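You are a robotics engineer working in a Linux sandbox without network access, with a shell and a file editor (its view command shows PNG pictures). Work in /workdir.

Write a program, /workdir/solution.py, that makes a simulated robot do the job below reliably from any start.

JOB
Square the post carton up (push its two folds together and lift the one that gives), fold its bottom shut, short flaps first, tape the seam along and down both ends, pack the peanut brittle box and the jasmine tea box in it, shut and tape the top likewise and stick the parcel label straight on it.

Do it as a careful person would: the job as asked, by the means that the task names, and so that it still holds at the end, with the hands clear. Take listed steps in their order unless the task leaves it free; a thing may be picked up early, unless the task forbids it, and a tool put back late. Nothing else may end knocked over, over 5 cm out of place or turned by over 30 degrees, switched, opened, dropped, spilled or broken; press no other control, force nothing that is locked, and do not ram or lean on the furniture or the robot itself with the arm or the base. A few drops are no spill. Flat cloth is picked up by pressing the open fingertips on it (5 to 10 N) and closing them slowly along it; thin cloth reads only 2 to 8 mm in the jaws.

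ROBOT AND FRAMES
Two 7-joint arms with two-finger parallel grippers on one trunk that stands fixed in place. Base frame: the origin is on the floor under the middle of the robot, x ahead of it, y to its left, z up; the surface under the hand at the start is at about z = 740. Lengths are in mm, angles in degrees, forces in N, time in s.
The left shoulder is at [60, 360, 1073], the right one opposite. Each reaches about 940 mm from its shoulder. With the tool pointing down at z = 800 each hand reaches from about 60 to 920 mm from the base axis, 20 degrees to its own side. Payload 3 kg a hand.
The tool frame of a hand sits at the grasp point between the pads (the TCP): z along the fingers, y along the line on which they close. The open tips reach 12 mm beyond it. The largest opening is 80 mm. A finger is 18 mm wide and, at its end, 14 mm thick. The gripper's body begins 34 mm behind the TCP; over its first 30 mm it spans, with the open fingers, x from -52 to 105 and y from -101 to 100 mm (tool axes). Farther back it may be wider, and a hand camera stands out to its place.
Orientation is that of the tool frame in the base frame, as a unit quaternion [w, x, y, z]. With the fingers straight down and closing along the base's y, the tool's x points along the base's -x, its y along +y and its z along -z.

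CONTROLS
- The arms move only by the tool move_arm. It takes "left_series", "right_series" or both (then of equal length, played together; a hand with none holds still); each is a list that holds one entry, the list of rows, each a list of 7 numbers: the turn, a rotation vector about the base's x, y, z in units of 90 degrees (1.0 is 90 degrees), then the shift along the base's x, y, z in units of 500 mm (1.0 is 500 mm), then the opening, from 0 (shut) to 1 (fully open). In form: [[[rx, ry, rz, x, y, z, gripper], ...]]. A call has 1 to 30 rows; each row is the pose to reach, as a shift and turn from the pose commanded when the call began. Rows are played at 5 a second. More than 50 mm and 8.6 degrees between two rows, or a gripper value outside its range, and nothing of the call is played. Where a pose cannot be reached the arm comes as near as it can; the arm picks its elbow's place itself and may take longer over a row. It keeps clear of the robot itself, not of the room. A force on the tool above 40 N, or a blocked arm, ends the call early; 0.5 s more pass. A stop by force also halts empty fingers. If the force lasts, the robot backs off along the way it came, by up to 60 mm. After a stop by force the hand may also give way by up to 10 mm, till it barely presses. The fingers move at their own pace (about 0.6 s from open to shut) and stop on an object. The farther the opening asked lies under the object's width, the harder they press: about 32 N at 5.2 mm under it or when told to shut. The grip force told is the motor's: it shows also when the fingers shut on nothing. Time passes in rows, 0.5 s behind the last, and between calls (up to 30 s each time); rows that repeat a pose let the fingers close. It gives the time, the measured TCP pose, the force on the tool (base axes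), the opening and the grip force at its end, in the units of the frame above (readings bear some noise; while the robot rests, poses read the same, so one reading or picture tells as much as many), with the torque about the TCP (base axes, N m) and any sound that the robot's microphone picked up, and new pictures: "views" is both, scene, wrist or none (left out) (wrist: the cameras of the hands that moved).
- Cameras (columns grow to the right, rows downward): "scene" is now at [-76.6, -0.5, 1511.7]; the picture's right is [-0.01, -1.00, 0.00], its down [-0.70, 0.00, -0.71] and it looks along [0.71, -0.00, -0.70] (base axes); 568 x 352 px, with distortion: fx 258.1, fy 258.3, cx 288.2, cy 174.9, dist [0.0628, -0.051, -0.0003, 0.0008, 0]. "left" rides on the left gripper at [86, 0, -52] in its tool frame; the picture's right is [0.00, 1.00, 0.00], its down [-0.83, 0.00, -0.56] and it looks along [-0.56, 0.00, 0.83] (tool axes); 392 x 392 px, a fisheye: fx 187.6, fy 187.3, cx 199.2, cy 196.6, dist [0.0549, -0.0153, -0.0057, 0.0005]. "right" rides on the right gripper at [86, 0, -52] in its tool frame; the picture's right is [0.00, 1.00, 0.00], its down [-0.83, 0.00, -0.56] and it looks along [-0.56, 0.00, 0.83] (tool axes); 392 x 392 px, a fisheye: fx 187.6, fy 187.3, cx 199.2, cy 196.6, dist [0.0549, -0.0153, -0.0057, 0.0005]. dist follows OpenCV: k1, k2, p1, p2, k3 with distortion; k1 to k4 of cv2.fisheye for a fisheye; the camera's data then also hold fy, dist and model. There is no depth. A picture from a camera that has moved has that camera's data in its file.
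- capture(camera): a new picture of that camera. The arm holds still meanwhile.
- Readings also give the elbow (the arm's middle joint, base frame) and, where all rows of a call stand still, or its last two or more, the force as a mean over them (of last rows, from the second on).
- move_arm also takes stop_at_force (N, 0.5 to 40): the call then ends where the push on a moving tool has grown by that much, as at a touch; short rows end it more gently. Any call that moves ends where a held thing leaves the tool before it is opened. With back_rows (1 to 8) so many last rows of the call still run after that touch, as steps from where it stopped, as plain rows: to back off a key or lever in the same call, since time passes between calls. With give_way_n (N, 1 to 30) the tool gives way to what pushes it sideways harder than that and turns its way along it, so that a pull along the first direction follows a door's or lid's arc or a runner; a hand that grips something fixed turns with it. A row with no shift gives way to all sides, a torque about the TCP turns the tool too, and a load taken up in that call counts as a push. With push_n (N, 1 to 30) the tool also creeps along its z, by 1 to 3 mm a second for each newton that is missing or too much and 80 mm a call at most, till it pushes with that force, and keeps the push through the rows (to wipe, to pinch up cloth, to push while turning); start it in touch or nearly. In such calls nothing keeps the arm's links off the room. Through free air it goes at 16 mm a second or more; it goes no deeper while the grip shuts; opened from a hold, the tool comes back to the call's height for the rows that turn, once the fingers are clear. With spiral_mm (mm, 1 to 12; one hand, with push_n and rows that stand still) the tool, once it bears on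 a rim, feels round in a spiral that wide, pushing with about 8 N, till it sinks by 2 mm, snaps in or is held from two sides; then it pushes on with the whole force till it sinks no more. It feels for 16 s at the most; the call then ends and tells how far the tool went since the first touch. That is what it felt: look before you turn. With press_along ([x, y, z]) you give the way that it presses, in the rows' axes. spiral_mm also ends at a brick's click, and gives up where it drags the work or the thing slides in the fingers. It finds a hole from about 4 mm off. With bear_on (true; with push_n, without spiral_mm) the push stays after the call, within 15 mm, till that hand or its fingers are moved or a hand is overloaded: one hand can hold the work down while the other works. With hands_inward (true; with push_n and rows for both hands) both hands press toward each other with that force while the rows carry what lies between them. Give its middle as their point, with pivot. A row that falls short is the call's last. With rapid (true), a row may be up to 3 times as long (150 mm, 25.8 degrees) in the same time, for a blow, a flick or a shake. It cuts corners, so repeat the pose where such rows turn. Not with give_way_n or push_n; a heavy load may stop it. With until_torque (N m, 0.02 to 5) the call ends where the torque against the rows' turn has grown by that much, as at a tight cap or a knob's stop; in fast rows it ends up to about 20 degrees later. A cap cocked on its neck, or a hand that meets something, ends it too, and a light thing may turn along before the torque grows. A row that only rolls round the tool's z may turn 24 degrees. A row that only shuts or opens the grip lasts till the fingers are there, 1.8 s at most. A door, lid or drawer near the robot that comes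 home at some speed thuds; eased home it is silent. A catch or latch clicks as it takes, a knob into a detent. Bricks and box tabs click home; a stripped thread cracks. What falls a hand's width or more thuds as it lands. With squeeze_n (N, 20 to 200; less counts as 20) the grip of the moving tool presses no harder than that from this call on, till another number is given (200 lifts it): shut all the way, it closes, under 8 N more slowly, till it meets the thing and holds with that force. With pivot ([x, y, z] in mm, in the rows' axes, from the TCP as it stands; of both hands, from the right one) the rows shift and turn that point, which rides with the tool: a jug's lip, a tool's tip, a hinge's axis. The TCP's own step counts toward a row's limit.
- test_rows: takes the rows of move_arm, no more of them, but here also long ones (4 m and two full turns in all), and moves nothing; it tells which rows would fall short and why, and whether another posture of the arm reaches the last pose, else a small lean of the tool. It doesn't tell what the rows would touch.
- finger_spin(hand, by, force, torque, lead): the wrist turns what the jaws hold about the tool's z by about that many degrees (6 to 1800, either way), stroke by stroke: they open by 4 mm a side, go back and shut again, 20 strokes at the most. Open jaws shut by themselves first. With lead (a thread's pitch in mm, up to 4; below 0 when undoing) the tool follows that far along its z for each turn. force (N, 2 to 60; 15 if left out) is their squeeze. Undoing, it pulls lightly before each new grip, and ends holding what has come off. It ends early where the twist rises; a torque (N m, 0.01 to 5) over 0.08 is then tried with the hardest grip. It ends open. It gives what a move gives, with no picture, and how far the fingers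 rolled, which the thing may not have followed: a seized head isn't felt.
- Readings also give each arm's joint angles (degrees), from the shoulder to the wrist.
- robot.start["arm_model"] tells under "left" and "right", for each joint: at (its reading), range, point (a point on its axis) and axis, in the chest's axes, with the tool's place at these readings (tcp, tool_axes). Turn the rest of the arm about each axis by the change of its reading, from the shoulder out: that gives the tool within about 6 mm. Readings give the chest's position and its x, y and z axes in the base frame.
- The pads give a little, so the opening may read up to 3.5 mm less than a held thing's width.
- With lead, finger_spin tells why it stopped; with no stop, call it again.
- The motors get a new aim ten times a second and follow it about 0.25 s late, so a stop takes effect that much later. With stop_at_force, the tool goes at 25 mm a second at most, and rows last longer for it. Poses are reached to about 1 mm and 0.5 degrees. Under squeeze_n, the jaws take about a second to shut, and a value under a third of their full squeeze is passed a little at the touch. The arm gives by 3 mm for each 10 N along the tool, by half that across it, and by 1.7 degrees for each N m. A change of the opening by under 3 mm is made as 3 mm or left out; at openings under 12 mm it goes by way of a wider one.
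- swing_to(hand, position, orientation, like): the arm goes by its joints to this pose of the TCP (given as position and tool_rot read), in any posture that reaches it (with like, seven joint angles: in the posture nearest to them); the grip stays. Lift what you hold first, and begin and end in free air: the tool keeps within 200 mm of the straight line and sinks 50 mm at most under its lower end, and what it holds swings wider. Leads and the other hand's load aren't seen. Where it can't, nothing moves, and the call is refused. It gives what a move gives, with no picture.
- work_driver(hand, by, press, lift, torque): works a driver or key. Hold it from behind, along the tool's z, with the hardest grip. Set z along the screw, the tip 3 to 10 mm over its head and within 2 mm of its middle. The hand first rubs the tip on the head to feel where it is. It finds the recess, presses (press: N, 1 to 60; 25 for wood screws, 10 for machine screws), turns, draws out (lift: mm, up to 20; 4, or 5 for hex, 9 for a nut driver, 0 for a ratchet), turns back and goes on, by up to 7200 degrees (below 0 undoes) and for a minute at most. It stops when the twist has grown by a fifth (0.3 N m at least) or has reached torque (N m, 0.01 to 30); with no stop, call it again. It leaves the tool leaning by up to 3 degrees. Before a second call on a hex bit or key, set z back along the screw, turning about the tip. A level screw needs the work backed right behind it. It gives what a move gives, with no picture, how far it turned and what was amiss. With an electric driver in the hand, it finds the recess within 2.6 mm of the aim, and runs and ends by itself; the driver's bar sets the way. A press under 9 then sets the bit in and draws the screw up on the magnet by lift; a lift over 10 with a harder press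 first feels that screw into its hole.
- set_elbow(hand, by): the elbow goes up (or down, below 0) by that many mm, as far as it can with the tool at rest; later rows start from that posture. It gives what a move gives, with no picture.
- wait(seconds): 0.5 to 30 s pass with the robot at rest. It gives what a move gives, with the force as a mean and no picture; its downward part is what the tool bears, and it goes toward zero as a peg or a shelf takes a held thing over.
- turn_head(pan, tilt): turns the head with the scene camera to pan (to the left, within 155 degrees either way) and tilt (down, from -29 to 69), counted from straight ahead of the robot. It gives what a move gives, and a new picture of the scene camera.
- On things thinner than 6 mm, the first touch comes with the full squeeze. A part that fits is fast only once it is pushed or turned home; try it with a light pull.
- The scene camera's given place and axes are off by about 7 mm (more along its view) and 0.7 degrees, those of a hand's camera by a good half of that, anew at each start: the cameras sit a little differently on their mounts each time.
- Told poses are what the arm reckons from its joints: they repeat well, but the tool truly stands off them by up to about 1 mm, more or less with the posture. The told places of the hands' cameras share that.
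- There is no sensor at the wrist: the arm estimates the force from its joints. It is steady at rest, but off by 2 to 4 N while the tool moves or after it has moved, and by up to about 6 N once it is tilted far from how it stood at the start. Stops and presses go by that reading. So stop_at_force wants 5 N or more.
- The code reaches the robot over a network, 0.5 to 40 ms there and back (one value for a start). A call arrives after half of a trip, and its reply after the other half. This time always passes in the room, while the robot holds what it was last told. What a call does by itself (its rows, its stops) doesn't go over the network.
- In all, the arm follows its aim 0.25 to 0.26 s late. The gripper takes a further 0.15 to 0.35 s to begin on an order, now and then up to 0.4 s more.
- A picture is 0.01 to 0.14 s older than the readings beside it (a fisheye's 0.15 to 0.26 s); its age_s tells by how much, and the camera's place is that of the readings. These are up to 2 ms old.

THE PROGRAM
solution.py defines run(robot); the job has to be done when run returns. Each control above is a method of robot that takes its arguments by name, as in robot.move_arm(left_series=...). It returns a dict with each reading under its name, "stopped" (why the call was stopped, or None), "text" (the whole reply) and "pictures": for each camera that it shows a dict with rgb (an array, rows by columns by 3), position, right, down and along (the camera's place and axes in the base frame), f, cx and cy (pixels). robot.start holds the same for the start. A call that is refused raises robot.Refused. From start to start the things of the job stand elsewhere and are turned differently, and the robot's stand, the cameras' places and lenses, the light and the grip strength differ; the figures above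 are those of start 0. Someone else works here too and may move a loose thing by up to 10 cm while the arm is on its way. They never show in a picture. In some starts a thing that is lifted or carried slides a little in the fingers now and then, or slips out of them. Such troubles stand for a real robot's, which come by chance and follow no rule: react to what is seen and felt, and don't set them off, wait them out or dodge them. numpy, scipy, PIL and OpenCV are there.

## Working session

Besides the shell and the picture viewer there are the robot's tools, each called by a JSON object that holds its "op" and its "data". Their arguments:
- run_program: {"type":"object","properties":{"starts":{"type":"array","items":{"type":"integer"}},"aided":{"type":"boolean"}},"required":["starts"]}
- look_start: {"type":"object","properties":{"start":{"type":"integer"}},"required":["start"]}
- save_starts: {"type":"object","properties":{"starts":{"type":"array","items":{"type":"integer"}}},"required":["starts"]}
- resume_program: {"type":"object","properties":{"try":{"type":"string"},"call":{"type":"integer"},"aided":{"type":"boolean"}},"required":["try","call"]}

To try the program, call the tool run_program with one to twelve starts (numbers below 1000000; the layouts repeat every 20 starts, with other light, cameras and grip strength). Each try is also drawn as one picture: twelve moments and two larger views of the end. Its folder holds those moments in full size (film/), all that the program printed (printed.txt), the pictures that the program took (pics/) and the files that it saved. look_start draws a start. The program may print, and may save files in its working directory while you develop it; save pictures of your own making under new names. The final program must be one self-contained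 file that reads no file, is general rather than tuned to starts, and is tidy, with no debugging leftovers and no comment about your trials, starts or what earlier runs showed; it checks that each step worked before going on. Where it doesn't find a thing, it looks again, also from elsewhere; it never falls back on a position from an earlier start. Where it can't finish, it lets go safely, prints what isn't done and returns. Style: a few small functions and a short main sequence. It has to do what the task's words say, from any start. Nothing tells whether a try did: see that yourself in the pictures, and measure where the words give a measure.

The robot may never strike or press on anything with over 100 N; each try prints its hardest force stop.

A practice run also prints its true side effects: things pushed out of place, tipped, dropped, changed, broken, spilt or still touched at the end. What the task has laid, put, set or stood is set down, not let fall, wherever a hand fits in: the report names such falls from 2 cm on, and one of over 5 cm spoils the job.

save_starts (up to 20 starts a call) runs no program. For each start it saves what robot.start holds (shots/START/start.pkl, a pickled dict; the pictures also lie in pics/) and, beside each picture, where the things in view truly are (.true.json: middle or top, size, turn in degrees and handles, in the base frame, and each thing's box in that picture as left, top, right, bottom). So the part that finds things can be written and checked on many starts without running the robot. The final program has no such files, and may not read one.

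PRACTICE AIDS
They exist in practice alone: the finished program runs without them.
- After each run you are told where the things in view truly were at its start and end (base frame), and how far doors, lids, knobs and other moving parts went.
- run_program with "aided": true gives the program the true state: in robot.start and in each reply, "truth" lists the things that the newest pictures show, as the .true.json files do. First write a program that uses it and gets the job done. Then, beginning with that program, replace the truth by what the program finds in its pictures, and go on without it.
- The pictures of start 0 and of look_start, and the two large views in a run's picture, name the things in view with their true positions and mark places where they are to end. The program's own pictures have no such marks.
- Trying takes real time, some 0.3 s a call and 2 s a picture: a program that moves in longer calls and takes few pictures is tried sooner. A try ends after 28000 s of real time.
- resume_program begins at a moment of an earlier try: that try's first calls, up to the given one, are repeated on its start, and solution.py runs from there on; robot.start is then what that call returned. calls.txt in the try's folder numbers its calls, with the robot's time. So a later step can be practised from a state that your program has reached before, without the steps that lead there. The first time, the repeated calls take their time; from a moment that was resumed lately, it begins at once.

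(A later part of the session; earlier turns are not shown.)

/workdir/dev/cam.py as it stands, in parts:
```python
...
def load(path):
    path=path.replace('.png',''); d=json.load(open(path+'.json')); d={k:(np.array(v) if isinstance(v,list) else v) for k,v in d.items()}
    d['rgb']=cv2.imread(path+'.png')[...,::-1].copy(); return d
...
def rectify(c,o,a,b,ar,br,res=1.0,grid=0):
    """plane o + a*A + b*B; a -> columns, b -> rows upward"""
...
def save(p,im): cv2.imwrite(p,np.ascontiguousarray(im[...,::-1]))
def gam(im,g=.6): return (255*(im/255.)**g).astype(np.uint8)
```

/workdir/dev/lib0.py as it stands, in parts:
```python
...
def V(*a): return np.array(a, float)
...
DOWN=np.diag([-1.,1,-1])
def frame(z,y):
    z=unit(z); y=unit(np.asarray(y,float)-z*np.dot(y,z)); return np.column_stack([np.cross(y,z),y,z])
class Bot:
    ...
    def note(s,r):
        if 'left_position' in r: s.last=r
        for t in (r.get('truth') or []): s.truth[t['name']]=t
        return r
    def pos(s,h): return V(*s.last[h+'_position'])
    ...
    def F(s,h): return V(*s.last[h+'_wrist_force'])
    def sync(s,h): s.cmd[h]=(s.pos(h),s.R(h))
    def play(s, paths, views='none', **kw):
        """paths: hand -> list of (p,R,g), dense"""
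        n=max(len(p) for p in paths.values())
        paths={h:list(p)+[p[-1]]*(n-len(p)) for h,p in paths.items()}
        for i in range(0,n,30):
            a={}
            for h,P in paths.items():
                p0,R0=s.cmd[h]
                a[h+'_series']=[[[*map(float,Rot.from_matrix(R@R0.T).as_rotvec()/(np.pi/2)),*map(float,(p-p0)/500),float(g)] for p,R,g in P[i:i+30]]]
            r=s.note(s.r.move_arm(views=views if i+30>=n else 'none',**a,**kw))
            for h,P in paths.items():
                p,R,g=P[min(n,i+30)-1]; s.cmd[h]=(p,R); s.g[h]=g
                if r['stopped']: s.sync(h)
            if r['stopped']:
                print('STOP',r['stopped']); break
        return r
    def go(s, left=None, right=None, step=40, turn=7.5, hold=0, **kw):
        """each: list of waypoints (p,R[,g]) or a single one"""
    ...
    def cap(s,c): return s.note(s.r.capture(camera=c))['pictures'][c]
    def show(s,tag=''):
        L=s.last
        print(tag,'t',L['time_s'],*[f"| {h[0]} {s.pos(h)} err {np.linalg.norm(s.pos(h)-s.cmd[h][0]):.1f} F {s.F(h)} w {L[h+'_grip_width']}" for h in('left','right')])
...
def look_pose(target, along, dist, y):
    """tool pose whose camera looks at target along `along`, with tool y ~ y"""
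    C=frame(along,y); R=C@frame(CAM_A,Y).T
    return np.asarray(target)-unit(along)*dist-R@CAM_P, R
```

View /tmp/a.png

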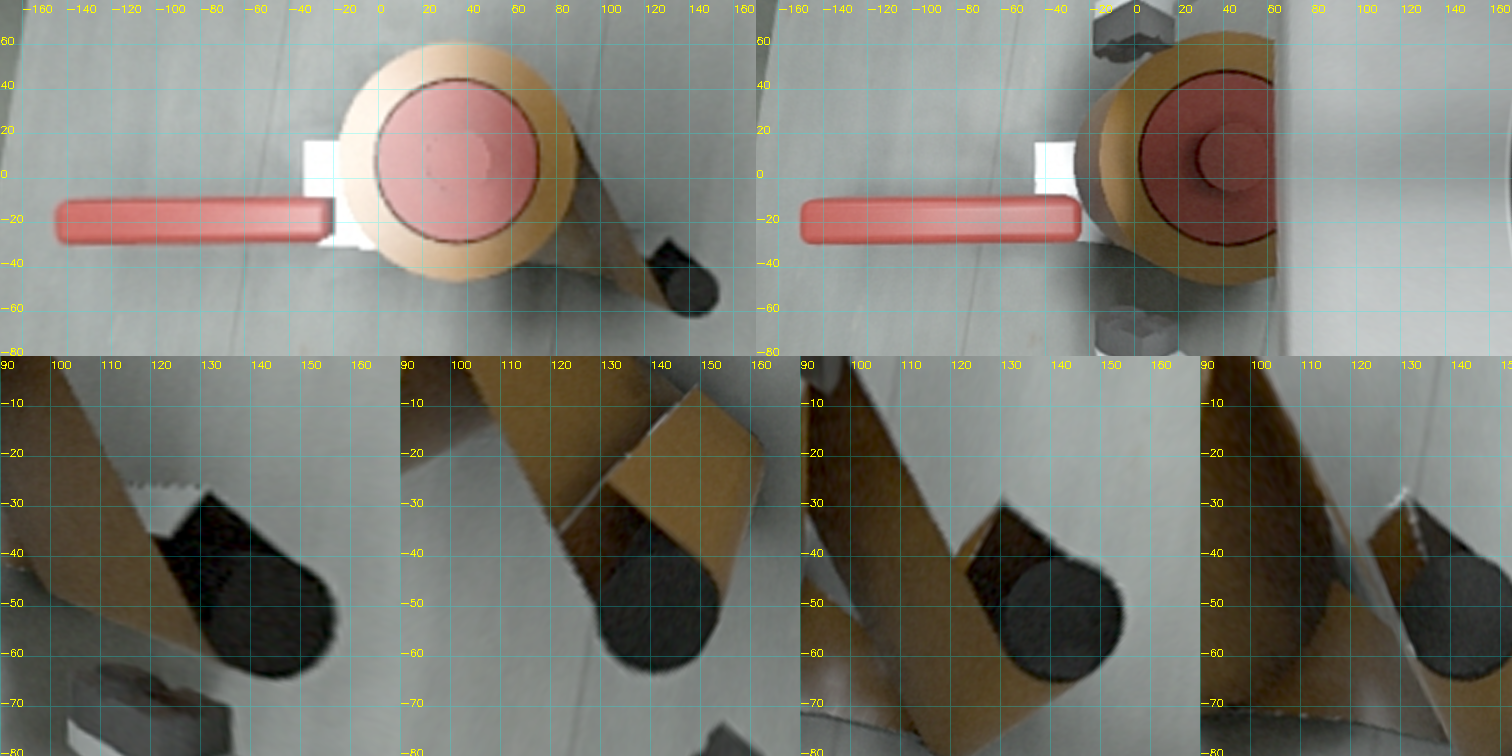

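```bash
cd /workdir/dev; cat >> lib0.py <<'EOF'
def tr(b,tag=''):
    r=b.note(b.r.capture(camera='scene')); T={t['name']:t for t in r['truth']}
    o=[]
    for n,t in sorted(T.items()):
        if 'now' in t: o.append(''.join(w[0] for w in n.split()[2:])+':%g'%t['now'])
        elif n in('post carton','red tape gun'): o.append('%s %s y%g t%g'%(n.split()[-1],[int(x) for x in t['centre']],t['yaw'],t['tilt']))
    print(tag,'t=%.1f'%b.last['time_s'],' '.join(o)); return T
EOF
cat > t1.py <<'EOF'
def run(robot):
    b=Bot(robot)
    T=b.truth
    g=T['post carton']; c=V(*g['centre']); c[2]=740
    a=np.radians(g['yaw']+90); fw=V(np.cos(a),np.sin(a),0); lt=np.cross(Z,fw)
    RL=frame(-Z-lt*.25,fw); RR=frame(-Z+lt*.15,-fw)
    print(RL[:,0],RR[:,0])
    pl=c+lt*(110+16)-fw*40+Z*15; pr=c-lt*(260+25)-fw*0+Z*14
    b.go(left=(pl+Z*150,RL,.5),right=(pr+Z*150,RR,.7))
    b.go(left=(pl,RL),right=(pr,RR),step=20,hold=1); b.show()
    b.go(right=(pr+lt*40,RR),step=3,stop_at_force=7,views='both'); b.show(); tr(b)
    p0=b.cmd['right'][0]
    def arc(ph): 
        ph=np.radians(ph); return p0+lt*151*(1-np.cos(ph))+Z*(151*np.sin(ph)-5*min(1,ph/.3))
    for a0,a1 in[(0,10),(10,25),(25,45)]:
        b.go(right=[(arc(x),RR) for x in np.linspace(a0,a1,8)[1:]],hold=2); b.show(); tr(b,a1)
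    b.go(right=[(arc(x),RR) for x in np.linspace(45,70,8)[1:]],hold=2); b.show(); tr(b,70)
    b.cap('left')
    b.go(right=(arc(70)-lt*120+Z*40,RR),step=10,hold=2); b.show(); tr(b,'rel')
    robot.wait(seconds=10); tr(b,'rel')
EOF
cat lib0.py t1.py > ../solution.py
```

```text
(no output)
```

{"op": "run_program", "data": {"starts": [19], "aided": true}}

```text
start 19: the program ran to its end; ended at 31 s after 17 calls; force stops 0; side effects: none; picture: runs/006_start19/film.png
truly, at the start (base frame, mm): post carton middle [642.0, -225.0, 742.0], turned -90.0 degrees; peanut brittle box middle [614.0, 32.0, 758.0], turned -96.0 degrees; post carton inside top [597.0, -225.0, 818.0], turned -90.0 degrees; jasmine tea box middle [525.0, 179.0, 760.0], turned 162.0 degrees; parcel label middle [717.0, 30.0, 815.0], turned -90.0 degrees; post carton back bottom flap middle [553.0, -375.0, 751.0], turned to 0.0 degrees (shut 90.0, open 0.0); label feeder middle [743.0, 30.0, 777.0], turned -90.0 degrees; post carton front bottom flap middle [553.0, -225.0, 742.0], turned to 0.0 degrees (shut 90.0, open 0.0); post carton left bottom flap middle [557.0, -190.0, 748.0], turned to 0.0 degrees (shut 90.0, open 0.0); post carton back wall middle [642.0, -375.0, 751.0], turned to 178.0 degrees (shut 90.0, open 0.0); post carton left wall middle [642.0, -190.0, 748.0], turned to 2.0 degrees (shut 90.0, open 0.0); post carton back top flap middle [731.0, -375.0, 751.0], turned to 0.0 degrees (shut 90.0, open 0.0); post carton front top flap middle [731.0, -225.0, 742.0], turned to 0.0 degrees (shut 90.0, open 0.0); post carton left top flap middle [727.0, -190.0, 748.0], turned to 0.0 degrees (shut 90.0, open 0.0); red tape gun middle [651.0, -636.0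, 769.0], turned 10.0 degrees
truly, at the end (base frame, mm): post carton middle [642.0, -225.0, 742.0], turned -90.0 degrees; peanut brittle box middle [614.0, 32.0, 758.0], turned -96.0 degrees; post carton inside top [597.0, -225.0, 818.0], turned -90.0 degrees; jasmine tea box middle [525.0, 179.0, 760.0], turned 162.0 degrees; parcel label middle [717.0, 30.0, 815.0], turned -90.0 degrees; post carton left wall middle [642.0, -190.0, 748.0], turned to 2.0 degrees (shut 90.0, open 0.0); post carton left bottom flap middle [557.0, -190.0, 748.0], turned to 0.0 degrees (shut 90.0, open 0.0); post carton front bottom flap middle [553.0, -225.0, 742.0], turned to 0.0 degrees (shut 90.0, open 0.0); post carton left top flap middle [727.0, -190.0, 748.0], turned to 0.0 degrees (shut 90.0, open 0.0); post carton front top flap middle [731.0, -225.0, 742.0], turned to 0.0 degrees (shut 90.0, open 0.0); label feeder middle [743.0, 30.0, 777.0], turned -90.0 degrees; red tape gun middle [652.0, -634.0, 769.0], turned 8.0 degrees; post carton right wall middle [642.0, -410.0, 744.0], turned to 2.0 degrees (shut 90.0, open 0.0); post carton back wall middle [642.0, -375.0, 751.0], turned to 178.0 degrees (shut 90.0, open 0.0); post carton right top flap middle [727.0, -410.0, 744.0], turned to -0.0 degrees (shut 90.0, open 0.0); post carton right bottom flap middle [557.0, -410.0, 744.0], turned to -0.0 degrees (shut 90.0, open 0.0)
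truly, parts that move: post carton back bottom flap turns from 90 (shut) to 0 (open) degrees: 0 at the start, 0 to 0 on the way, 0 at the end; post carton front bottom flap turns from 90 (shut) to 0 (open) degrees: 0 at the start, 0 to 0 on the way, 0 at the end; post carton left bottom flap turns from 90 (shut) to 0 (open) degrees: 0 at the start, 0 to 0 on the way, 0 at the end; post carton back wall turns from 90 (shut) to 0 (open) degrees: 178 at the start, 178 to 178 on the way, 178 at the end; post carton left wall turns from 90 (shut) to 0 (open) degrees: 2 at the start, 2 to 2 on the way, 2 at the end; post carton back top flap turns from 90 (shut) to 0 (open) degrees: 0 at the start, 0 to 0 on the way, 0 at the end; post carton front top flap turns from 90 (shut) to 0 (open) degrees: 0 at the start, 0 to 0 on the way, 0 at the end; post carton left top flap turns from 90 (shut) to 0 (open) degrees: 0 at the start, 0 to 0 on the way, 0 at the end
[ 0.   1.  -0.2] [ 0.  -1.  -0.1]
 t 5.6 | l [602.  -98.7 755.1] err 0.3 F [0.8 1.  0.6] w 40.0 | r [ 643.3 -512.   757.9] err 4.6 F [ 2.1 -3.1  8.3] w 55.9
STOP stopped in row 7 (right hand): the force on the tool changed by as much as was asked; the commanded pose now lies on the row's line, as far along as the tool got
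 t 7.4 | l [602.1 -98.6 755.2] err 0.5 F [ 0.6  1.6 -1.5] w 40.0 | r [ 642.5 -498.5  757.6] err 0.0 F [ 0.5 -1.6  3.6] w 55.9
 t=7.4 carton [642, -225, 742] y-90 t0 bbf:0 btf:0 bw:178 fbf:0 lbf:0 ltf:0 lw:2 rbf:-0 rtf:-0 rw:2 gun [652, -634, 769] y8 t0
 t 9.7 | l [602.1 -98.7 755.1] err 0.3 F [ 0.1  1.  -2.2] w 40.0 | r [ 642.5 -496.1  780.8] err 0.2 F [ 1.3 -1.4 -0.1] w 55.9
10 t=9.7 carton [642, -225, 742] y-90 t0 bbf:0 btf:0 bw:178 fbf:0 lbf:0 ltf:0 lw:2 rbf:-0 rtf:-0 rw:2 gun [652, -634, 769] y8 t0
 t 12.1 | l [602.1 -98.7 755.1] err 0.3 F [ 0.1  0.9 -2.2] w 40.0 | r [ 643.1 -484.1  815.8] err 0.9 F [ 0.1 -0.4  0.3] w 55.9
25 t=12.1 carton [642, -225, 742] y-90 t0 bbf:0 btf:0 bw:178 fbf:0 lbf:0 ltf:0 lw:2 rbf:-0 rtf:-0 rw:2 gun [652, -634, 769] y8 t0
 t 14.4 | l [602.1 -98.7 755.1] err 0.3 F [ 0.   1.4 -1.6] w 40.0 | r [ 642.9 -454.2  859. ] err 0.6 F [ 0.7 -2.7  0.3] w 55.9
45 t=14.4 carton [642, -225, 742] y-90 t0 bbf:0 btf:0 bw:178 fbf:0 ftf:0 lbf:0 ltf:0 lw:2 rbf:-0 rtf:-0 rw:2
 t 16.7 | l [602.1 -98.6 755.1] err 0.4 F [-0.3  0.8 -1.4] w 40.0 | r [ 642.5 -399.6  894.1] err 0.6 F [ 2.  -1.3  0.9] w 55.9
70 t=16.7 carton [642, -225, 742] y-90 t0 bbf:0 btf:0 bw:178 fbf:0 ftf:0 lbf:0 ltf:0 lw:2 rbf:-0 rtf:-0 rw:2
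 t 20.2 | l [602.1 -98.7 755.1] err 0.3 F [-0.3  0.6 -1.4] w 40.0 | r [ 642.8 -519.2  934.2] err 0.4 F [ 1.  -1.6 -1.3] w 55.9
rel t=20.2 carton [642, -225, 742] y-90 t0 btf:0 bw:178 fbf:0 ftf:0 lbf:0 ltf:0 lw:2 rbf:-0 rtf:-0 rw:2 gun [652, -634, 769] y8 t0
rel t=20.2 carton [642, -225, 742] y-90 t0 btf:0 bw:178 fbf:0 ftf:0 lbf:0 ltf:0 lw:2 rbf:-0 rtf:-0 rw:2 gun [652, -634, 769] y8 t0
```

```bash
cd /workdir/dev; cat > t1.py <<'EOF'
def run(robot):
    b=Bot(robot)
    T=b.truth
    g=T['post carton']; c=V(*g['centre']); c[2]=740
    a=np.radians(g['yaw']+90); fw=V(np.cos(a),np.sin(a),0); lt=np.cross(Z,fw)
    p=V(500,-250,950)
    b.go(right=(p,DOWN,1),left=look_pose(p+Z*70,-Y,430,X),hold=1); b.show(); b.cap('left')
    b.go(right=(p,frame(-Z,X),1),hold=1); b.cap('left')
    b.go(right=(p,frame(-Z,-X),0),hold=1); b.cap('left')
    b.go(right=(p,DOWN,0),left=look_pose(p+Z*10,-Y,280,X),hold=1); b.show(); b.cap('left')
    RL=frame(-Z-lt*.25,fw); RR=frame(-Z,fw)
    pl=c+lt*(110+16)-fw*40+Z*15; pr=c-lt*(260+22)-fw*0+Z*14
    b.go(left=(pl+Z*150,RL,.5),right=(pr+Z*150,RR,.7))
    b.go(left=(pl,RL),right=(pr,RR),step=20,hold=1); b.show()
    b.go(right=(pr+lt*40,RR),step=3,stop_at_force=7); b.show(); tr(b)
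    p0=b.cmd['right'][0]
    def arc(ph): 
        ph=np.radians(ph); return p0+lt*151*(1-np.cos(ph))+Z*(151*np.sin(ph)-5*min(1,ph/.3))
    for a0,a1 in[(0,10),(10,25),(25,45)]:
        b.go(right=[(arc(x),RR) for x in np.linspace(a0,a1,8)[1:]],hold=2); b.show(); tr(b,a1)
    b.go(right=[(arc(x),RR) for x in np.linspace(45,70,8)[1:]],hold=2); b.show(); tr(b,70)
    b.cap('left')
    b.go(right=(arc(70)-lt*120+Z*40,RR),step=10,hold=2); b.show(); tr(b,'rel')
    robot.wait(seconds=10); tr(b,'rel')
EOF
cat lib0.py t1.py > ../solution.py
```

```text
(no output)
```

{"op": "run_program", "data": {"starts": [19], "aided": true}}

```text
start 19: the program ran to its end; ended at 47 s after 25 calls; force stops 0; side effects: none; picture: runs/007_start19/film.png
truly, at the start (base frame, mm): post carton middle [642.0, -225.0, 742.0], turned -90.0 degrees; peanut brittle box middle [614.0, 32.0, 758.0], turned -96.0 degrees; post carton inside top [597.0, -225.0, 818.0], turned -90.0 degrees; jasmine tea box middle [525.0, 179.0, 760.0], turned 162.0 degrees; parcel label middle [717.0, 30.0, 815.0], turned -90.0 degrees; post carton back bottom flap middle [553.0, -375.0, 751.0], turned to 0.0 degrees (shut 90.0, open 0.0); label feeder middle [743.0, 30.0, 777.0], turned -90.0 degrees; post carton front bottom flap middle [553.0, -225.0, 742.0], turned to 0.0 degrees (shut 90.0, open 0.0); post carton left bottom flap middle [557.0, -190.0, 748.0], turned to 0.0 degrees (shut 90.0, open 0.0); post carton back wall middle [642.0, -375.0, 751.0], turned to 178.0 degrees (shut 90.0, open 0.0); post carton left wall middle [642.0, -190.0, 748.0], turned to 2.0 degrees (shut 90.0, open 0.0); post carton back top flap middle [731.0, -375.0, 751.0], turned to 0.0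 degrees (shut 90.0, open 0.0); post carton front top flap middle [731.0, -225.0, 742.0], turned to 0.0 degrees (shut 90.0, open 0.0); post carton left top flap middle [727.0, -190.0, 748.0], turned to 0.0 degrees (shut 90.0, open 0.0); red tape gun middle [651.0, -636.0, 769.0], turned 10.0 degrees
truly, at the end (base frame, mm): post carton middle [643.0, -218.0, 742.0], turned -90.0 degrees; peanut brittle box middle [614.0, 32.0, 758.0], turned -96.0 degrees; post carton inside top [599.0, -217.0, 818.0], turned -90.0 degrees; jasmine tea box middle [525.0, 179.0, 760.0], turned 162.0 degrees; post carton left wall middle [643.0, -182.0, 748.0], turned to 2.0 degrees (shut 90.0, open 0.0); post carton left bottom flap middle [558.0, -182.0, 748.0], turned to 0.0 degrees (shut 90.0, open 0.0); post carton front bottom flap middle [554.0, -217.0, 742.0], turned to 0.0 degrees (shut 90.0, open 0.0); post carton left top flap middle [728.0, -183.0, 748.0], turned to 0.0 degrees (shut 90.0, open 0.0); post carton front top flap middle [732.0, -218.0, 742.0], turned to 0.0 degrees (shut 90.0, open 0.0); label feeder middle [743.0, 30.0, 777.0], turned -90.0 degrees; red tape gun middle [651.0, -636.0, 769.0], turned 10.0 degrees; post carton back wall middle [643.0, -367.0, 751.0], turned to 178.0 degrees (shut 90.0, open 0.0); post carton right bottom flap middle [558.0, -402.0, 744.0], turned to -0.0 degrees (shut 90.0, open 0.0); post carton back bottom flap middle [554.0, -367.0, 751.0], turned to 0.0 degrees (shut 90.0, open 0.0); post carton back top flap middle [732.0, -368.0, 751.0], turned to 0.0 degrees (shut 90.0, open 0.0); leaflet middle [991.0, -300.0, 873.0], turned -90.0 degrees
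truly, parts that move: post carton back bottom flap turns from 90 (shut) to 0 (open) degrees: 0 at the start, 0 to 0 on the way, 0 at the end; post carton front bottom flap turns from 90 (shut) to 0 (open) degrees: 0 at the start, 0 to 0 on the way, 0 at the end; post carton left bottom flap turns from 90 (shut) to 0 (open) degrees: 0 at the start, 0 to 0 on the way, 0 at the end; post carton back wall turns from 90 (shut) to 0 (open) degrees: 178 at the start, 178 to 178 on the way, 178 at the end; post carton left wall turns from 90 (shut) to 0 (open) degrees: 2 at the start, 2 to 2 on the way, 2 at the end; post carton back top flap turns from 90 (shut) to 0 (open) degrees: 0 at the start, 0 to 0 on the way, 0 at the end; post carton front top flap turns from 90 (shut) to 0 (open) degrees: 0 at the start, 0 to 0 on the way, 0 at the end; post carton left top flap turns from 90 (shut) to 0 (open) degrees: 0 at the start, 0 to 0 on the way, 0 at the end
 t 3.5 | l [ 500.1   88.8 1062.3] err 0.5 F [ 1.2  0.7 -0.5] w 79.9 | r [ 499.3 -249.8  950.3] err 0.8 F [ 1.1 -0.2  0.9] w 79.9
 t 15.3 | l [ 499.9  -62.  1001.5] err 0.7 F [ 3.1  0.1 -0.5] w 79.9 | r [ 499.9 -250.4  949.8] err 0.5 F [ 0.2 -1.1  1.1] w 0.0
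 t 20.6 | l [602.5 -99.  755.2] err 0.5 F [0.9 0.6 1.1] w 40.0 | r [ 642.2 -507.1  753.7] err 0.4 F [-0.1  0.1  0.6] w 55.9
STOP stopped in row 10 (right hand): the force on the tool changed by as much as was asked; the commanded pose now lies on the row's line, as far along as the tool got
 t 23.2 | l [602.9 -95.9 754.2] err 3.3 F [ 1.1  0.9 -1.2] w 40.0 | r [ 641.6 -485.8  754.5] err 0.0 F [ 0.1 -1.1  0.6] w 55.9
 t=23.2 carton [643, -217, 742] y-90 t0 bbf:0 btf:0 bw:178 fbf:0 ftf:0 lbf:0 ltf:0 lw:2 gun [651, -636, 769] y10 t0
 t 25.5 | l [602.9 -96.  754.1] err 3.3 F [ 1.5  0.5 -1.5] w 40.0 | r [ 641.9 -483.7  777.3] err 0.6 F [ 0.7 -2.  -0.2] w 55.9
10 t=25.5 carton [643, -218, 742] y-90 t0 bbf:0 btf:0 bw:178 fbf:0 ftf:0 lbf:0 ltf:0 lw:2 rbf:-0 gun [651, -636, 769] y10 t0
 t 27.8 | l [602.9 -96.  754.2] err 3.2 F [ 1.3  0.1 -1.9] w 40.0 | r [ 642.2 -471.7  812.9] err 0.7 F [ 0.2  0.3 -0.7] w 55.9
25 t=27.8 carton [643, -218, 742] y-90 t0 bbf:0 btf:0 bw:178 fbf:0 ftf:0 lbf:0 ltf:0 lw:2 rbf:-0 gun [651, -636, 769] y10 t0
 t 30.1 | l [602.9 -96.  754.2] err 3.2 F [ 1.   0.8 -2.4] w 40.0 | r [ 641.7 -441.5  856.3] err 0.1 F [ 0.9 -1.3 -0.6] w 55.9
45 t=30.1 carton [643, -218, 742] y-90 t0 bbf:0 btf:0 bw:178 fbf:0 ftf:0 lbf:0 ltf:0 lw:2 rbf:-0 gun [651, -636, 769] y10 t0
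 t 32.5 | l [602.9 -96.  754.1] err 3.3 F [ 1.4  0.6 -2.2] w 40.0 | r [ 641.8 -386.5  890.9] err 0.5 F [-0.1 -1.5 -1. ] w 55.9
70 t=32.5 carton [643, -218, 742] y-90 t0 bbf:0 btf:0 bw:178 fbf:0 ftf:0 lbf:0 ltf:0 lw:2 rbf:-0 gun [651, -636, 769] y10 t0
 t 36.0 | l [602.9 -96.  754.2] err 3.2 F [ 1.3  0.9 -2.1] w 40.0 | r [ 642.2 -505.8  930.3] err 1.4 F [ 1.6 -0.6 -0.6] w 55.9
rel t=36.0 carton [643, -218, 742] y-90 t0 bbf:0 btf:0 bw:178 fbf:0 ftf:0 lbf:0 ltf:0 lw:2 rbf:-0 gun [651, -636, 769] y10 t0
rel t=36.0 carton [643, -218, 742] y-90 t0 bbf:0 btf:0 bw:178 fbf:0 ftf:0 lbf:0 ltf:0 lw:2 rbf:-0 gun [651, -636, 769] y10 t0
```

```bash
cd /workdir/dev; python3 - <<'EOF'
from cam import *
import glob
fs=sorted(glob.glob('../runs/007_start19/pics/*left.png'))[1:]
C=[load(f) for f in fs]
for c in C: c['rgb']=gam(c['rgb'],.8)
X,Y,Z=np.eye(3); o=np.array([500,-250,950.])
r1=np.hstack([rectify(C[i],o,-X,Z,(-130,130),(-30,290),.7,20) for i in (0,1,2)]+[rectify(C[3],o,-X,Z,(-130,130),(-30,290),.7,20)])
save('/tmp/a.png',r1)
EOF
```

```text
(no output)
```

View /tmp/a.png

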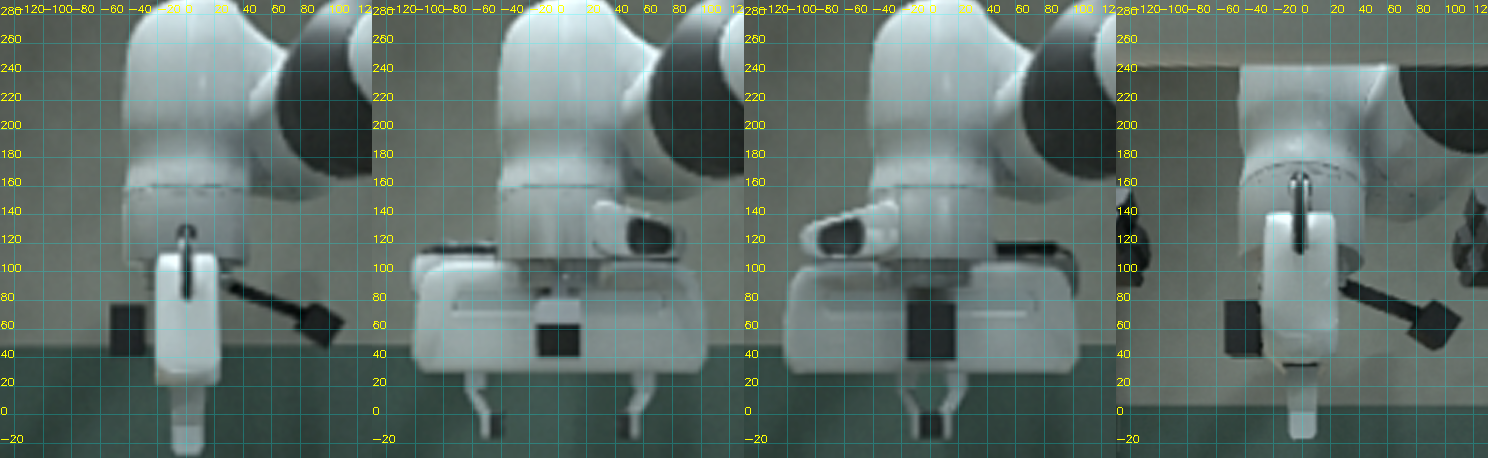

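```bash
cd /workdir/dev; python3 - <<'EOF'
s=open('lib0.py').read()
s=s.replace("""                if r['stopped']: s.sync(h)
            if r['stopped']:
                print('STOP',r['stopped']); break""","""            if r['stopped']:
                s.sync('left'); s.sync('right'); print('STOP',r['stopped'][:90]); break""")
open('lib0.py','w').write(s)
EOF
cat > t1.py <<'EOF'
def run(robot):
    b=Bot(robot)
    T=b.truth
    g=T['post carton']; c=V(*g['centre']); c[2]=740
    a=np.radians(g['yaw']+90); fw=V(np.cos(a),np.sin(a),0); lt=np.cross(Z,fw)
    RL=frame(-Z-lt*.25,fw); RR=frame(-Z+lt*.2,fw)
    pl=c+lt*(110+16)-fw*40+Z*15; pr=c-lt*(260+22)-fw*0+Z*15
    b.go(left=(pl+Z*150,RL,.5),right=(pr+Z*150,RR,.7))
    b.go(left=(pl,RL),right=(pr,RR),step=20,hold=1); b.show()
    b.go(right=(pr+lt*40,RR),step=3,stop_at_force=7); b.show()
    b.go(right=(b.cmd['right'][0]+lt*4,RR),hold=2); b.show()
    p0=b.cmd['right'][0]
    def arc(ph): 
        ph=np.radians(ph); return p0+lt*151*(1-np.cos(ph))+Z*(151*np.sin(ph)-5*min(1,ph/.3))
    for a0,a1 in[(0,10),(10,25),(25,45)]:
        b.go(right=[(arc(x),RR) for x in np.linspace(a0,a1,8)[1:]],hold=2); b.show(); tr(b,a1)
    b.go(right=[(arc(x),RR) for x in np.linspace(45,70,8)[1:]],hold=2); b.show(); tr(b,70)
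    b.go(right=(arc(70)-lt*120+Z*40,RR),step=10,hold=2); b.show(); tr(b,'rel')
    b.note(robot.wait(seconds=10)); tr(b,'rel')
EOF
cat lib0.py t1.py > ../solution.py
```

```text
(no output)
```

{"op": "run_program", "data": {"starts": [19], "aided": true}}

```text
start 19: the program ran to its end; ended at 30 s after 16 calls; force stops 1, the hardest at 47 N; side effects: none; picture: runs/008_start19/film.png
truly, at the start (base frame, mm): post carton middle [642.0, -225.0, 742.0], turned -90.0 degrees; peanut brittle box middle [614.0, 32.0, 758.0], turned -96.0 degrees; post carton inside top [597.0, -225.0, 818.0], turned -90.0 degrees; jasmine tea box middle [525.0, 179.0, 760.0], turned 162.0 degrees; parcel label middle [717.0, 30.0, 815.0], turned -90.0 degrees; post carton back bottom flap middle [553.0, -375.0, 751.0], turned to 0.0 degrees (shut 90.0, open 0.0); label feeder middle [743.0, 30.0, 777.0], turned -90.0 degrees; post carton front bottom flap middle [553.0, -225.0, 742.0], turned to 0.0 degrees (shut 90.0, open 0.0); post carton left bottom flap middle [557.0, -190.0, 748.0], turned to 0.0 degrees (shut 90.0, open 0.0); post carton back wall middle [642.0, -375.0, 751.0], turned to 178.0 degrees (shut 90.0, open 0.0); post carton left wall middle [642.0, -190.0, 748.0], turned to 2.0 degrees (shut 90.0, open 0.0); post carton back top flap middle [731.0, -375.0, 751.0], turned to 0.0 degrees (shut 90.0, open 0.0); post carton front top flap middle [731.0, -225.0, 742.0], turned to 0.0 degrees (shut 90.0, open 0.0); post carton left top flap middle [727.0, -190.0, 748.0], turned to 0.0 degrees (shut 90.0, open 0.0); red tape gun middle [651.0, -636.0, 769.0], turned 10.0 degrees
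truly, at the end (base frame, mm): post carton middle [646.0, -204.0, 742.0], turned -91.0 degrees; peanut brittle box middle [614.0, 32.0, 758.0], turned -96.0 degrees; post carton inside top [601.0, -203.0, 819.0], turned -91.0 degrees; jasmine tea box middle [525.0, 179.0, 760.0], turned 162.0 degrees; parcel label middle [717.0, 30.0, 815.0], turned -90.0 degrees; post carton left wall middle [646.0, -169.0, 748.0], turned to 2.0 degrees (shut 90.0, open 0.0); post carton left bottom flap middle [561.0, -168.0, 748.0], turned to 0.4 degrees (shut 90.0, open 0.0); post carton front bottom flap middle [557.0, -203.0, 742.0], turned to -0.1 degrees (shut 90.0, open 0.0); post carton left top flap middle [731.0, -171.0, 748.0], turned to 0.1 degrees (shut 90.0, open 0.0); post carton front top flap middle [734.0, -206.0, 742.0], turned to -0.0 degrees (shut 90.0, open 0.0); label feeder middle [743.0, 30.0, 777.0], turned -90.0 degrees; red tape gun middle [651.0, -636.0, 769.0], turned 10.0 degrees; post carton back wall middle [643.0, -354.0, 751.0], turned to 178.0 degrees (shut 90.0, open 0.0); post carton back top flap middle [731.0, -356.0, 751.0], turned to 0.3 degrees (shut 90.0, open 0.0); post carton back bottom flap middle [554.0, -352.0, 751.0], turned to 0.3 degrees (shut 90.0, open 0.0); leaflet middle [991.0, -300.0, 873.0], turned -90.0 degrees
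truly, parts that move: post carton back bottom flap turns from 90 (shut) to 0 (open) degrees: 0 at the start, 0 to 0.4 on the way, 0.3 at the end; post carton front bottom flap turns from 90 (shut) to 0 (open) degrees: 0 at the start, -0.2 to 0 on the way, -0.1 at the end; post carton left bottom flap turns from 90 (shut) to 0 (open) degrees: 0 at the start, 0 to 0.5 on the way, 0.4 at the end; post carton back wall turns from 90 (shut) to 0 (open) degrees: 178 at the start, 178 to 178 on the way, 178 at the end; post carton left wall turns from 90 (shut) to 0 (open) degrees: 2 at the start, 2 to 2 on the way, 2 at the end; post carton back top flap turns from 90 (shut) to 0 (open) degrees: 0 at the start, 0 to 0.4 on the way, 0.3 at the end; post carton front top flap turns from 90 (shut) to 0 (open) degrees: 0 at the start, 0 to 0 on the way, -0 at the end; post carton left top flap turns from 90 (shut) to 0 (open) degrees: 0 at the start, 0 to 0.1 on the way, 0.1 at the end
 t 5.4 | l [601.8 -99.1 754.6] err 0.5 F [-0.4  1.4 -1.1] w 40.0 | r [ 641.8 -506.9  755.1] err 0.2 F [ 2.7 -2.4 -0.3] w 55.9
STOP stopped in row 9 (right hand): the force on the tool changed by as much as was asked; the 
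 t 7.8 | l [602.8 -97.1 754.2] err 0.0 F [-1.9  4.2  3.2] w 40.0 | r [ 642.1 -488.6  754.9] err 0.0 F [ 0.4 -4.2  1. ] w 55.9
 t 8.9 | l [603.3 -95.2 754.2] err 2.0 F [ 0.   4.3 -2.2] w 40.0 | r [ 642.2 -486.6  755.1] err 2.0 F [ 1.1 -6.5  1. ] w 56.2
 t 11.2 | l [603.3 -94.4 754.3] err 2.7 F [-0.4  6.  -1.8] w 40.0 | r [ 642.  -484.8  779.1] err 2.6 F [ 0.5 -8.9  0.8] w 56.2
10 t=11.2 carton [644, -215, 749] y-90 t4 bbf:0 btf:0 bw:178 fbf:0 ftf:0 lbf:0 ltf:0 lw:2 gun [651, -636, 769] y10 t0
 t 13.5 | l [604.2 -91.2 754.1] err 6.1 F [ 1.7 12.3  0.1] w 39.6 | r [ 642.5 -476.8  816. ] err 6.8 F [  2.7 -15.2   1.3] w 56.2
25 t=13.5 carton [645, -211, 760] y-90 t10 bbf:0 btf:0 bw:178 fbf:0 ftf:0 lbf:0 ltf:0 lw:2 gun [651, -636, 769] y10 t0
 t 15.9 | l [606.5 -84.3 754.1] err 13.3 F [-1.5 26.5  3.6] w 39.6 | r [ 643.2 -457.3  864.1] err 18.5 F [  1.9 -33.3  10.6] w 56.2
45 t=15.9 carton [647, -200, 774] y-91 t17 bbf:0 btf:0 bw:178 fbf:0 ftf:0 lbf:0 ltf:0 lw:2 gun [651, -636, 769] y10 t0
STOP stopped in row 3 (right hand): the force on the tool passed its limit at 47 N (the reading
 t 16.9 | l [606.7 -82.1 754.5] err 0.0 F [ 1.6 -2.4 -1.7] w 40.0 | r [ 644.3 -448.4  875.8] err 0.0 F [ 1.6 -0.6  1.6] w 55.9
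70 t=16.9 carton [646, -205, 750] y-91 t3 bbf:0.4 btf:0.4 bw:178 fbf:-0.2 ftf:-0 lbf:0.5 ltf:0.1 lw:2 gun [651, -636, 769] y10 t0
 t 19.4 | l [607.1 -81.6 754.2] err 0.7 F [ 0.1 -2.4 -2. ] w 40.0 | r [ 641.7 -506.5  932.5] err 1.5 F [ 0.6 -1.2  0. ] w 55.9
rel t=19.4 carton [646, -204, 742] y-91 t0 bbf:0.3 btf:0.3 bw:178 fbf:-0.1 ftf:-0 lbf:0.4 ltf:0.1 lw:2 gun [651, -636, 769] y10 t0
rel t=29.9 carton [646, -204, 742] y-91 t0 bbf:0.3 btf:0.3 bw:178 fbf:-0.1 ftf:-0 lbf:0.4 ltf:0.1 lw:2 gun [651, -636, 769] y10 t0
```

```bash
cd /workdir/dev; cat >> lib0.py <<'EOF'
def ang(b):
    r=b.note(b.r.capture(camera='scene')); T={t['name']:t for t in r['truth']}
    return [T[n]['now'] for n in ('post carton left wall','post carton right wall','post carton back wall') if n in T][:1], T.get('post carton',{}).get('tilt')
EOF
cat > t1.py <<'EOF'
def run(robot):
    b=Bot(robot)
    for ll,lr in[(0,0),(-.05,-.1),(.1,-.1)]:
        g=b.truth['post carton']; c=V(*g['centre']); c[2]=740
        a=np.radians(g['yaw']+90); fw=V(np.cos(a),np.sin(a),0); lt=np.cross(Z,fw)
        RL=frame(-Z-lt*ll,fw); RR=frame(-Z+lt*lr,fw)
        pl=c+lt*(110+13)-fw*40+Z*13.5; pr=c-lt*(260+16)-fw*40+Z*13.5
        b.go(left=(pl+Z*50,RL,0),right=(pr+Z*50,RR,0))
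        b.go(left=(pl,RL),right=(pr,RR),step=20,hold=1)
        b.go(right=(pr+lt*40,RR),step=3,stop_at_force=7)
        p0=b.cmd['right'][0]; q0=b.cmd['left'][0]
        for d,h in[(3,0),(4,5),(6,10),(9,10),(12,10)]:
            b.go(right=(p0+lt*d+Z*h,RR),left=(q0-lt*d,RL),step=3,hold=2); A=ang(b); print(ll,lr,d,h,b.F('left'),b.F('right'),b.pos('left')-b.pos('right'),A)
            if A[0] and 5<A[0][0]<170: break
        b.go(right=(p0,RR),left=(q0,RL),step=3)
        b.go(right=(p0-lt*10,RR),left=(q0+lt*5,RL),step=3)
        b.go(right=(p0-lt*10+Z*50,RR),left=(q0+lt*5+Z*50,RL)); tr(b)
EOF
cat lib0.py t1.py > ../solution.py
```

```text
(no output)
```

{"op": "run_program", "data": {"starts": [19], "aided": true}}

```text
start 19: the program ran to its end; ended at 44 s after 51 calls; force stops 1, the hardest at 40 N; side effects: none; picture: runs/009_start19/film.png
truly, at the start (base frame, mm): post carton middle [642.0, -225.0, 742.0], turned -90.0 degrees; peanut brittle box middle [614.0, 32.0, 758.0], turned -96.0 degrees; post carton inside top [597.0, -225.0, 818.0], turned -90.0 degrees; jasmine tea box middle [525.0, 179.0, 760.0], turned 162.0 degrees; parcel label middle [717.0, 30.0, 815.0], turned -90.0 degrees; post carton back bottom flap middle [553.0, -375.0, 751.0], turned to 0.0 degrees (shut 90.0, open 0.0); label feeder middle [743.0, 30.0, 777.0], turned -90.0 degrees; post carton front bottom flap middle [553.0, -225.0, 742.0], turned to 0.0 degrees (shut 90.0, open 0.0); post carton left bottom flap middle [557.0, -190.0, 748.0], turned to 0.0 degrees (shut 90.0, open 0.0); post carton back wall middle [642.0, -375.0, 751.0], turned to 178.0 degrees (shut 90.0, open 0.0); post carton left wall middle [642.0, -190.0, 748.0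], turned to 2.0 degrees (shut 90.0, open 0.0); post carton back top flap middle [731.0, -375.0, 751.0], turned to 0.0 degrees (shut 90.0, open 0.0); post carton front top flap middle [731.0, -225.0, 742.0], turned to 0.0 degrees (shut 90.0, open 0.0); post carton left top flap middle [727.0, -190.0, 748.0], turned to 0.0 degrees (shut 90.0, open 0.0); red tape gun middle [651.0, -636.0, 769.0], turned 10.0 degrees
truly, at the end (base frame, mm): post carton middle [647.0, -215.0, 742.0], turned -90.0 degrees; peanut brittle box middle [614.0, 32.0, 758.0], turned -96.0 degrees; post carton inside top [603.0, -215.0, 818.0], turned -90.0 degrees; jasmine tea box middle [525.0, 179.0, 760.0], turned 162.0 degrees; parcel label middle [717.0, 30.0, 815.0], turned -90.0 degrees; post carton left wall middle [647.0, -180.0, 748.0], turned to 2.0 degrees (shut 90.0, open 0.0); post carton left bottom flap middle [562.0, -180.0, 748.0], turned to 0.0 degrees (shut 90.0, open 0.0); post carton back bottom flap middle [557.0, -365.0, 751.0], turned to 0.0 degrees (shut 90.0, open 0.0); post carton back wall middle [646.0, -365.0, 751.0], turned to 178.0 degrees (shut 90.0, open 0.0); post carton front bottom flap middle [558.0, -215.0, 742.0], turned to 0.1 degrees (shut 90.0, open 0.0); red tape gun middle [651.0, -636.0, 769.0], turned 10.0 degrees; post carton left top flap middle [732.0, -181.0, 748.0], turned to 0.0 degrees (shut 90.0, open 0.0); label feeder middle [743.0, 30.0, 777.0], turned -90.0 degrees; post carton front top flap middle [736.0, -216.0, 742.0], turned to 0.0 degrees (shut 90.0, open 0.0); post carton back top flap middle [735.0, -366.0, 751.0], turned to 0.0 degrees (shut 90.0, open 0.0); leaflet middle [991.0, -300.0, 873.0], turned -90.0 degrees
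truly, parts that move: post carton back bottom flap turns from 90 (shut) to 0 (open) degrees: 0 at the start, 0 to 0 on the way, 0 at the end; post carton front bottom flap turns from 90 (shut) to 0 (open) degrees: 0 at the start, 0 to 0.1 on the way, 0.1 at the end; post carton left bottom flap turns from 90 (shut) to 0 (open) degrees: 0 at the start, 0 to 0 on the way, 0 at the end; post carton back wall turns from 90 (shut) to 0 (open) degrees: 178 at the start, 173.9 to 178 on the way, 178 at the end; post carton left wall turns from 90 (shut) to 0 (open) degrees: 2 at the start, 2 to 6.1 on the way, 2 at the end; post carton back top flap turns from 90 (shut) to 0 (open) degrees: 0 at the start, 0 to 0 on the way, 0 at the end; post carton front top flap turns from 90 (shut) to 0 (open) degrees: 0 at the start, 0 to 0 on the way, 0 at the end; post carton left top flap turns from 90 (shut) to 0 (open) degrees: 0 at the start, 0 to 0 on the way, 0 at the end
STOP stopped in row 8 (right hand): the force on the tool changed by as much as was asked; the 
0 0 3 0 [ 0.1  6.1 -2.6] [ 1.7 -7.3  1.2] [  2.7 387.5  -0.4] ([2.0], 0)
0 0 4 5 [ 0.1  8.7 -2.6] [  2.3 -10.1   1.2] [  3.2 387.5  -5. ] ([2.0], 0)
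0 0 6 10 [ 0.5 13.4 -1.4] [  2.7 -13.8   1.1] [  3.2 387.4 -10.1] ([2.0], 1)
0 0 9 10 [ 0.1 18.7  0.5] [  2.9 -19.2   2. ] [  3.6 386.9 -11. ] ([3.8], 0)
0 0 12 10 [-1.4 25.2  2.8] [  2.2 -25.5   2.1] [  4.4 386.4 -11.6] ([4.0], 0)
 t=16.4 carton [644, -219, 742] y-90 t0 bbf:0 btf:0 bw:178 fbf:0.1 ftf:-0 lbf:0 ltf:0 lw:2 gun [651, -636, 769] y10 t0
STOP stopped in row 4 (right hand): the force on the tool passed its limit at 40 N (the reading
STOP stopped in row 8 (right hand): the force on the tool changed by as much as was asked; the 
-0.05 -0.1 3 0 [2.6 5.9 0.9] [ 1.1 -6.4 -0.1] [  2.4 386.5   0.2] ([2.0], 0)
-0.05 -0.1 4 5 [2.2 7.3 1.5] [ 1.1 -7.6 -0.3] [  2.6 386.6  -4.8] ([2.0], 1)
-0.05 -0.1 6 10 [ 1.3 11.1  2.6] [  1.1 -12.1  -0.3] [  3.2 386.2  -9.8] ([2.0], 2)
-0.05 -0.1 9 10 [ 0.8 17.9  3.6] [  1.1 -18.8  -0.2] [  3.4 386.  -10.3] ([2.0], 2)
-0.05 -0.1 12 10 [ 0.7 24.4  5.6] [  0.7 -25.1   0.9] [  4.3 385.2 -11.1] ([6.1], 0)
 t=30.5 carton [646, -213, 742] y-91 t0 bbf:0 btf:0 bw:178 fbf:0.1 ftf:0 lbf:0 ltf:0 lw:2 gun [651, -636, 769] y10 t0
STOP stopped in row 3 (right hand): the force on the tool changed by as much as was asked; the 
0.1 -0.1 3 0 [ 1.5 -0.2 -0.5] [ 0.  -3.1  3.6] [  6.4 391.8  -0.4] ([2.0], 0)
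0.1 -0.1 4 5 [ 0.8  0.4 -1.8] [-0.4 -2.9  0.2] [  6.3 389.6  -5. ] ([2.0], 0)
0.1 -0.1 6 10 [0.1 2.7 0. ] [ 0.  -4.7 -0.6] [  6.8 387.4  -9.4] ([2.0], 0)
0.1 -0.1 9 10 [ 0.1 10.5  0.2] [  0.1 -11.6  -0.4] [  7.9 386.9  -9.8] ([2.0], 0)
0.1 -0.1 12 10 [-0.4 14.7  0.9] [ -0.1 -17.8  -0.2] [  9.  387.   -9.8] ([2.0], 0)
 t=44.0 carton [647, -215, 742] y-90 t0 bbf:0 btf:0 bw:178 fbf:0.1 ftf:0 lbf:0 ltf:0 lw:2 gun [651, -636, 769] y10 t0
```

```bash
cd /workdir/dev; cat > t1.py <<'EOF'
def run(robot):
    b=Bot(robot)
    g=b.truth['post carton']; c=V(*g['centre']); c[2]=740
    a=np.radians(g['yaw']+90); fw=V(np.cos(a),np.sin(a),0); lt=np.cross(Z,fw)
    RL=frame(-Z,fw); RR=frame(-Z,fw)
    pl=c+lt*(110+13)+Z*13.5; pr=c-lt*(260+16)+Z*13.5
    b.go(left=(pl+Z*50,RL,0),right=(pr+Z*50,RR,0))
    b.go(left=(pl,RL),right=(pr,RR),step=20,hold=1)
    b.go(right=(pr+lt*40,RR),step=3,stop_at_force=7)
    p0=b.cmd['right'][0]; q0=b.cmd['left'][0]
    def arc(ph): 
        ph=np.radians(ph); return p0+lt*150*(1-np.cos(ph))+Z*(150*np.sin(ph)-5*min(1,ph/.3))
    dd=lambda x: np.interp(x,[0,3,8,20,40],[6,11,11,3,1])
    for a0,a1 in[(0,5),(5,12),(12,25),(25,45),(45,60)]:
        xs=np.linspace(a0,a1,6)[1:]
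        b.go(right=[(arc(x)+lt*dd(x),RR) for x in xs],left=[(q0-lt*dd(x),RL) for x in xs],hold=2); print(a1,b.F('left'),b.F('right'),ang(b))
    tr(b)
    b.go(right=(arc(60)-lt*120+Z*40,RR),step=10,hold=2); b.show(); tr(b,'rel')
    b.note(robot.wait(seconds=10)); tr(b,'rel')
EOF
cat lib0.py t1.py > ../solution.py
```

```text
(no output)
```

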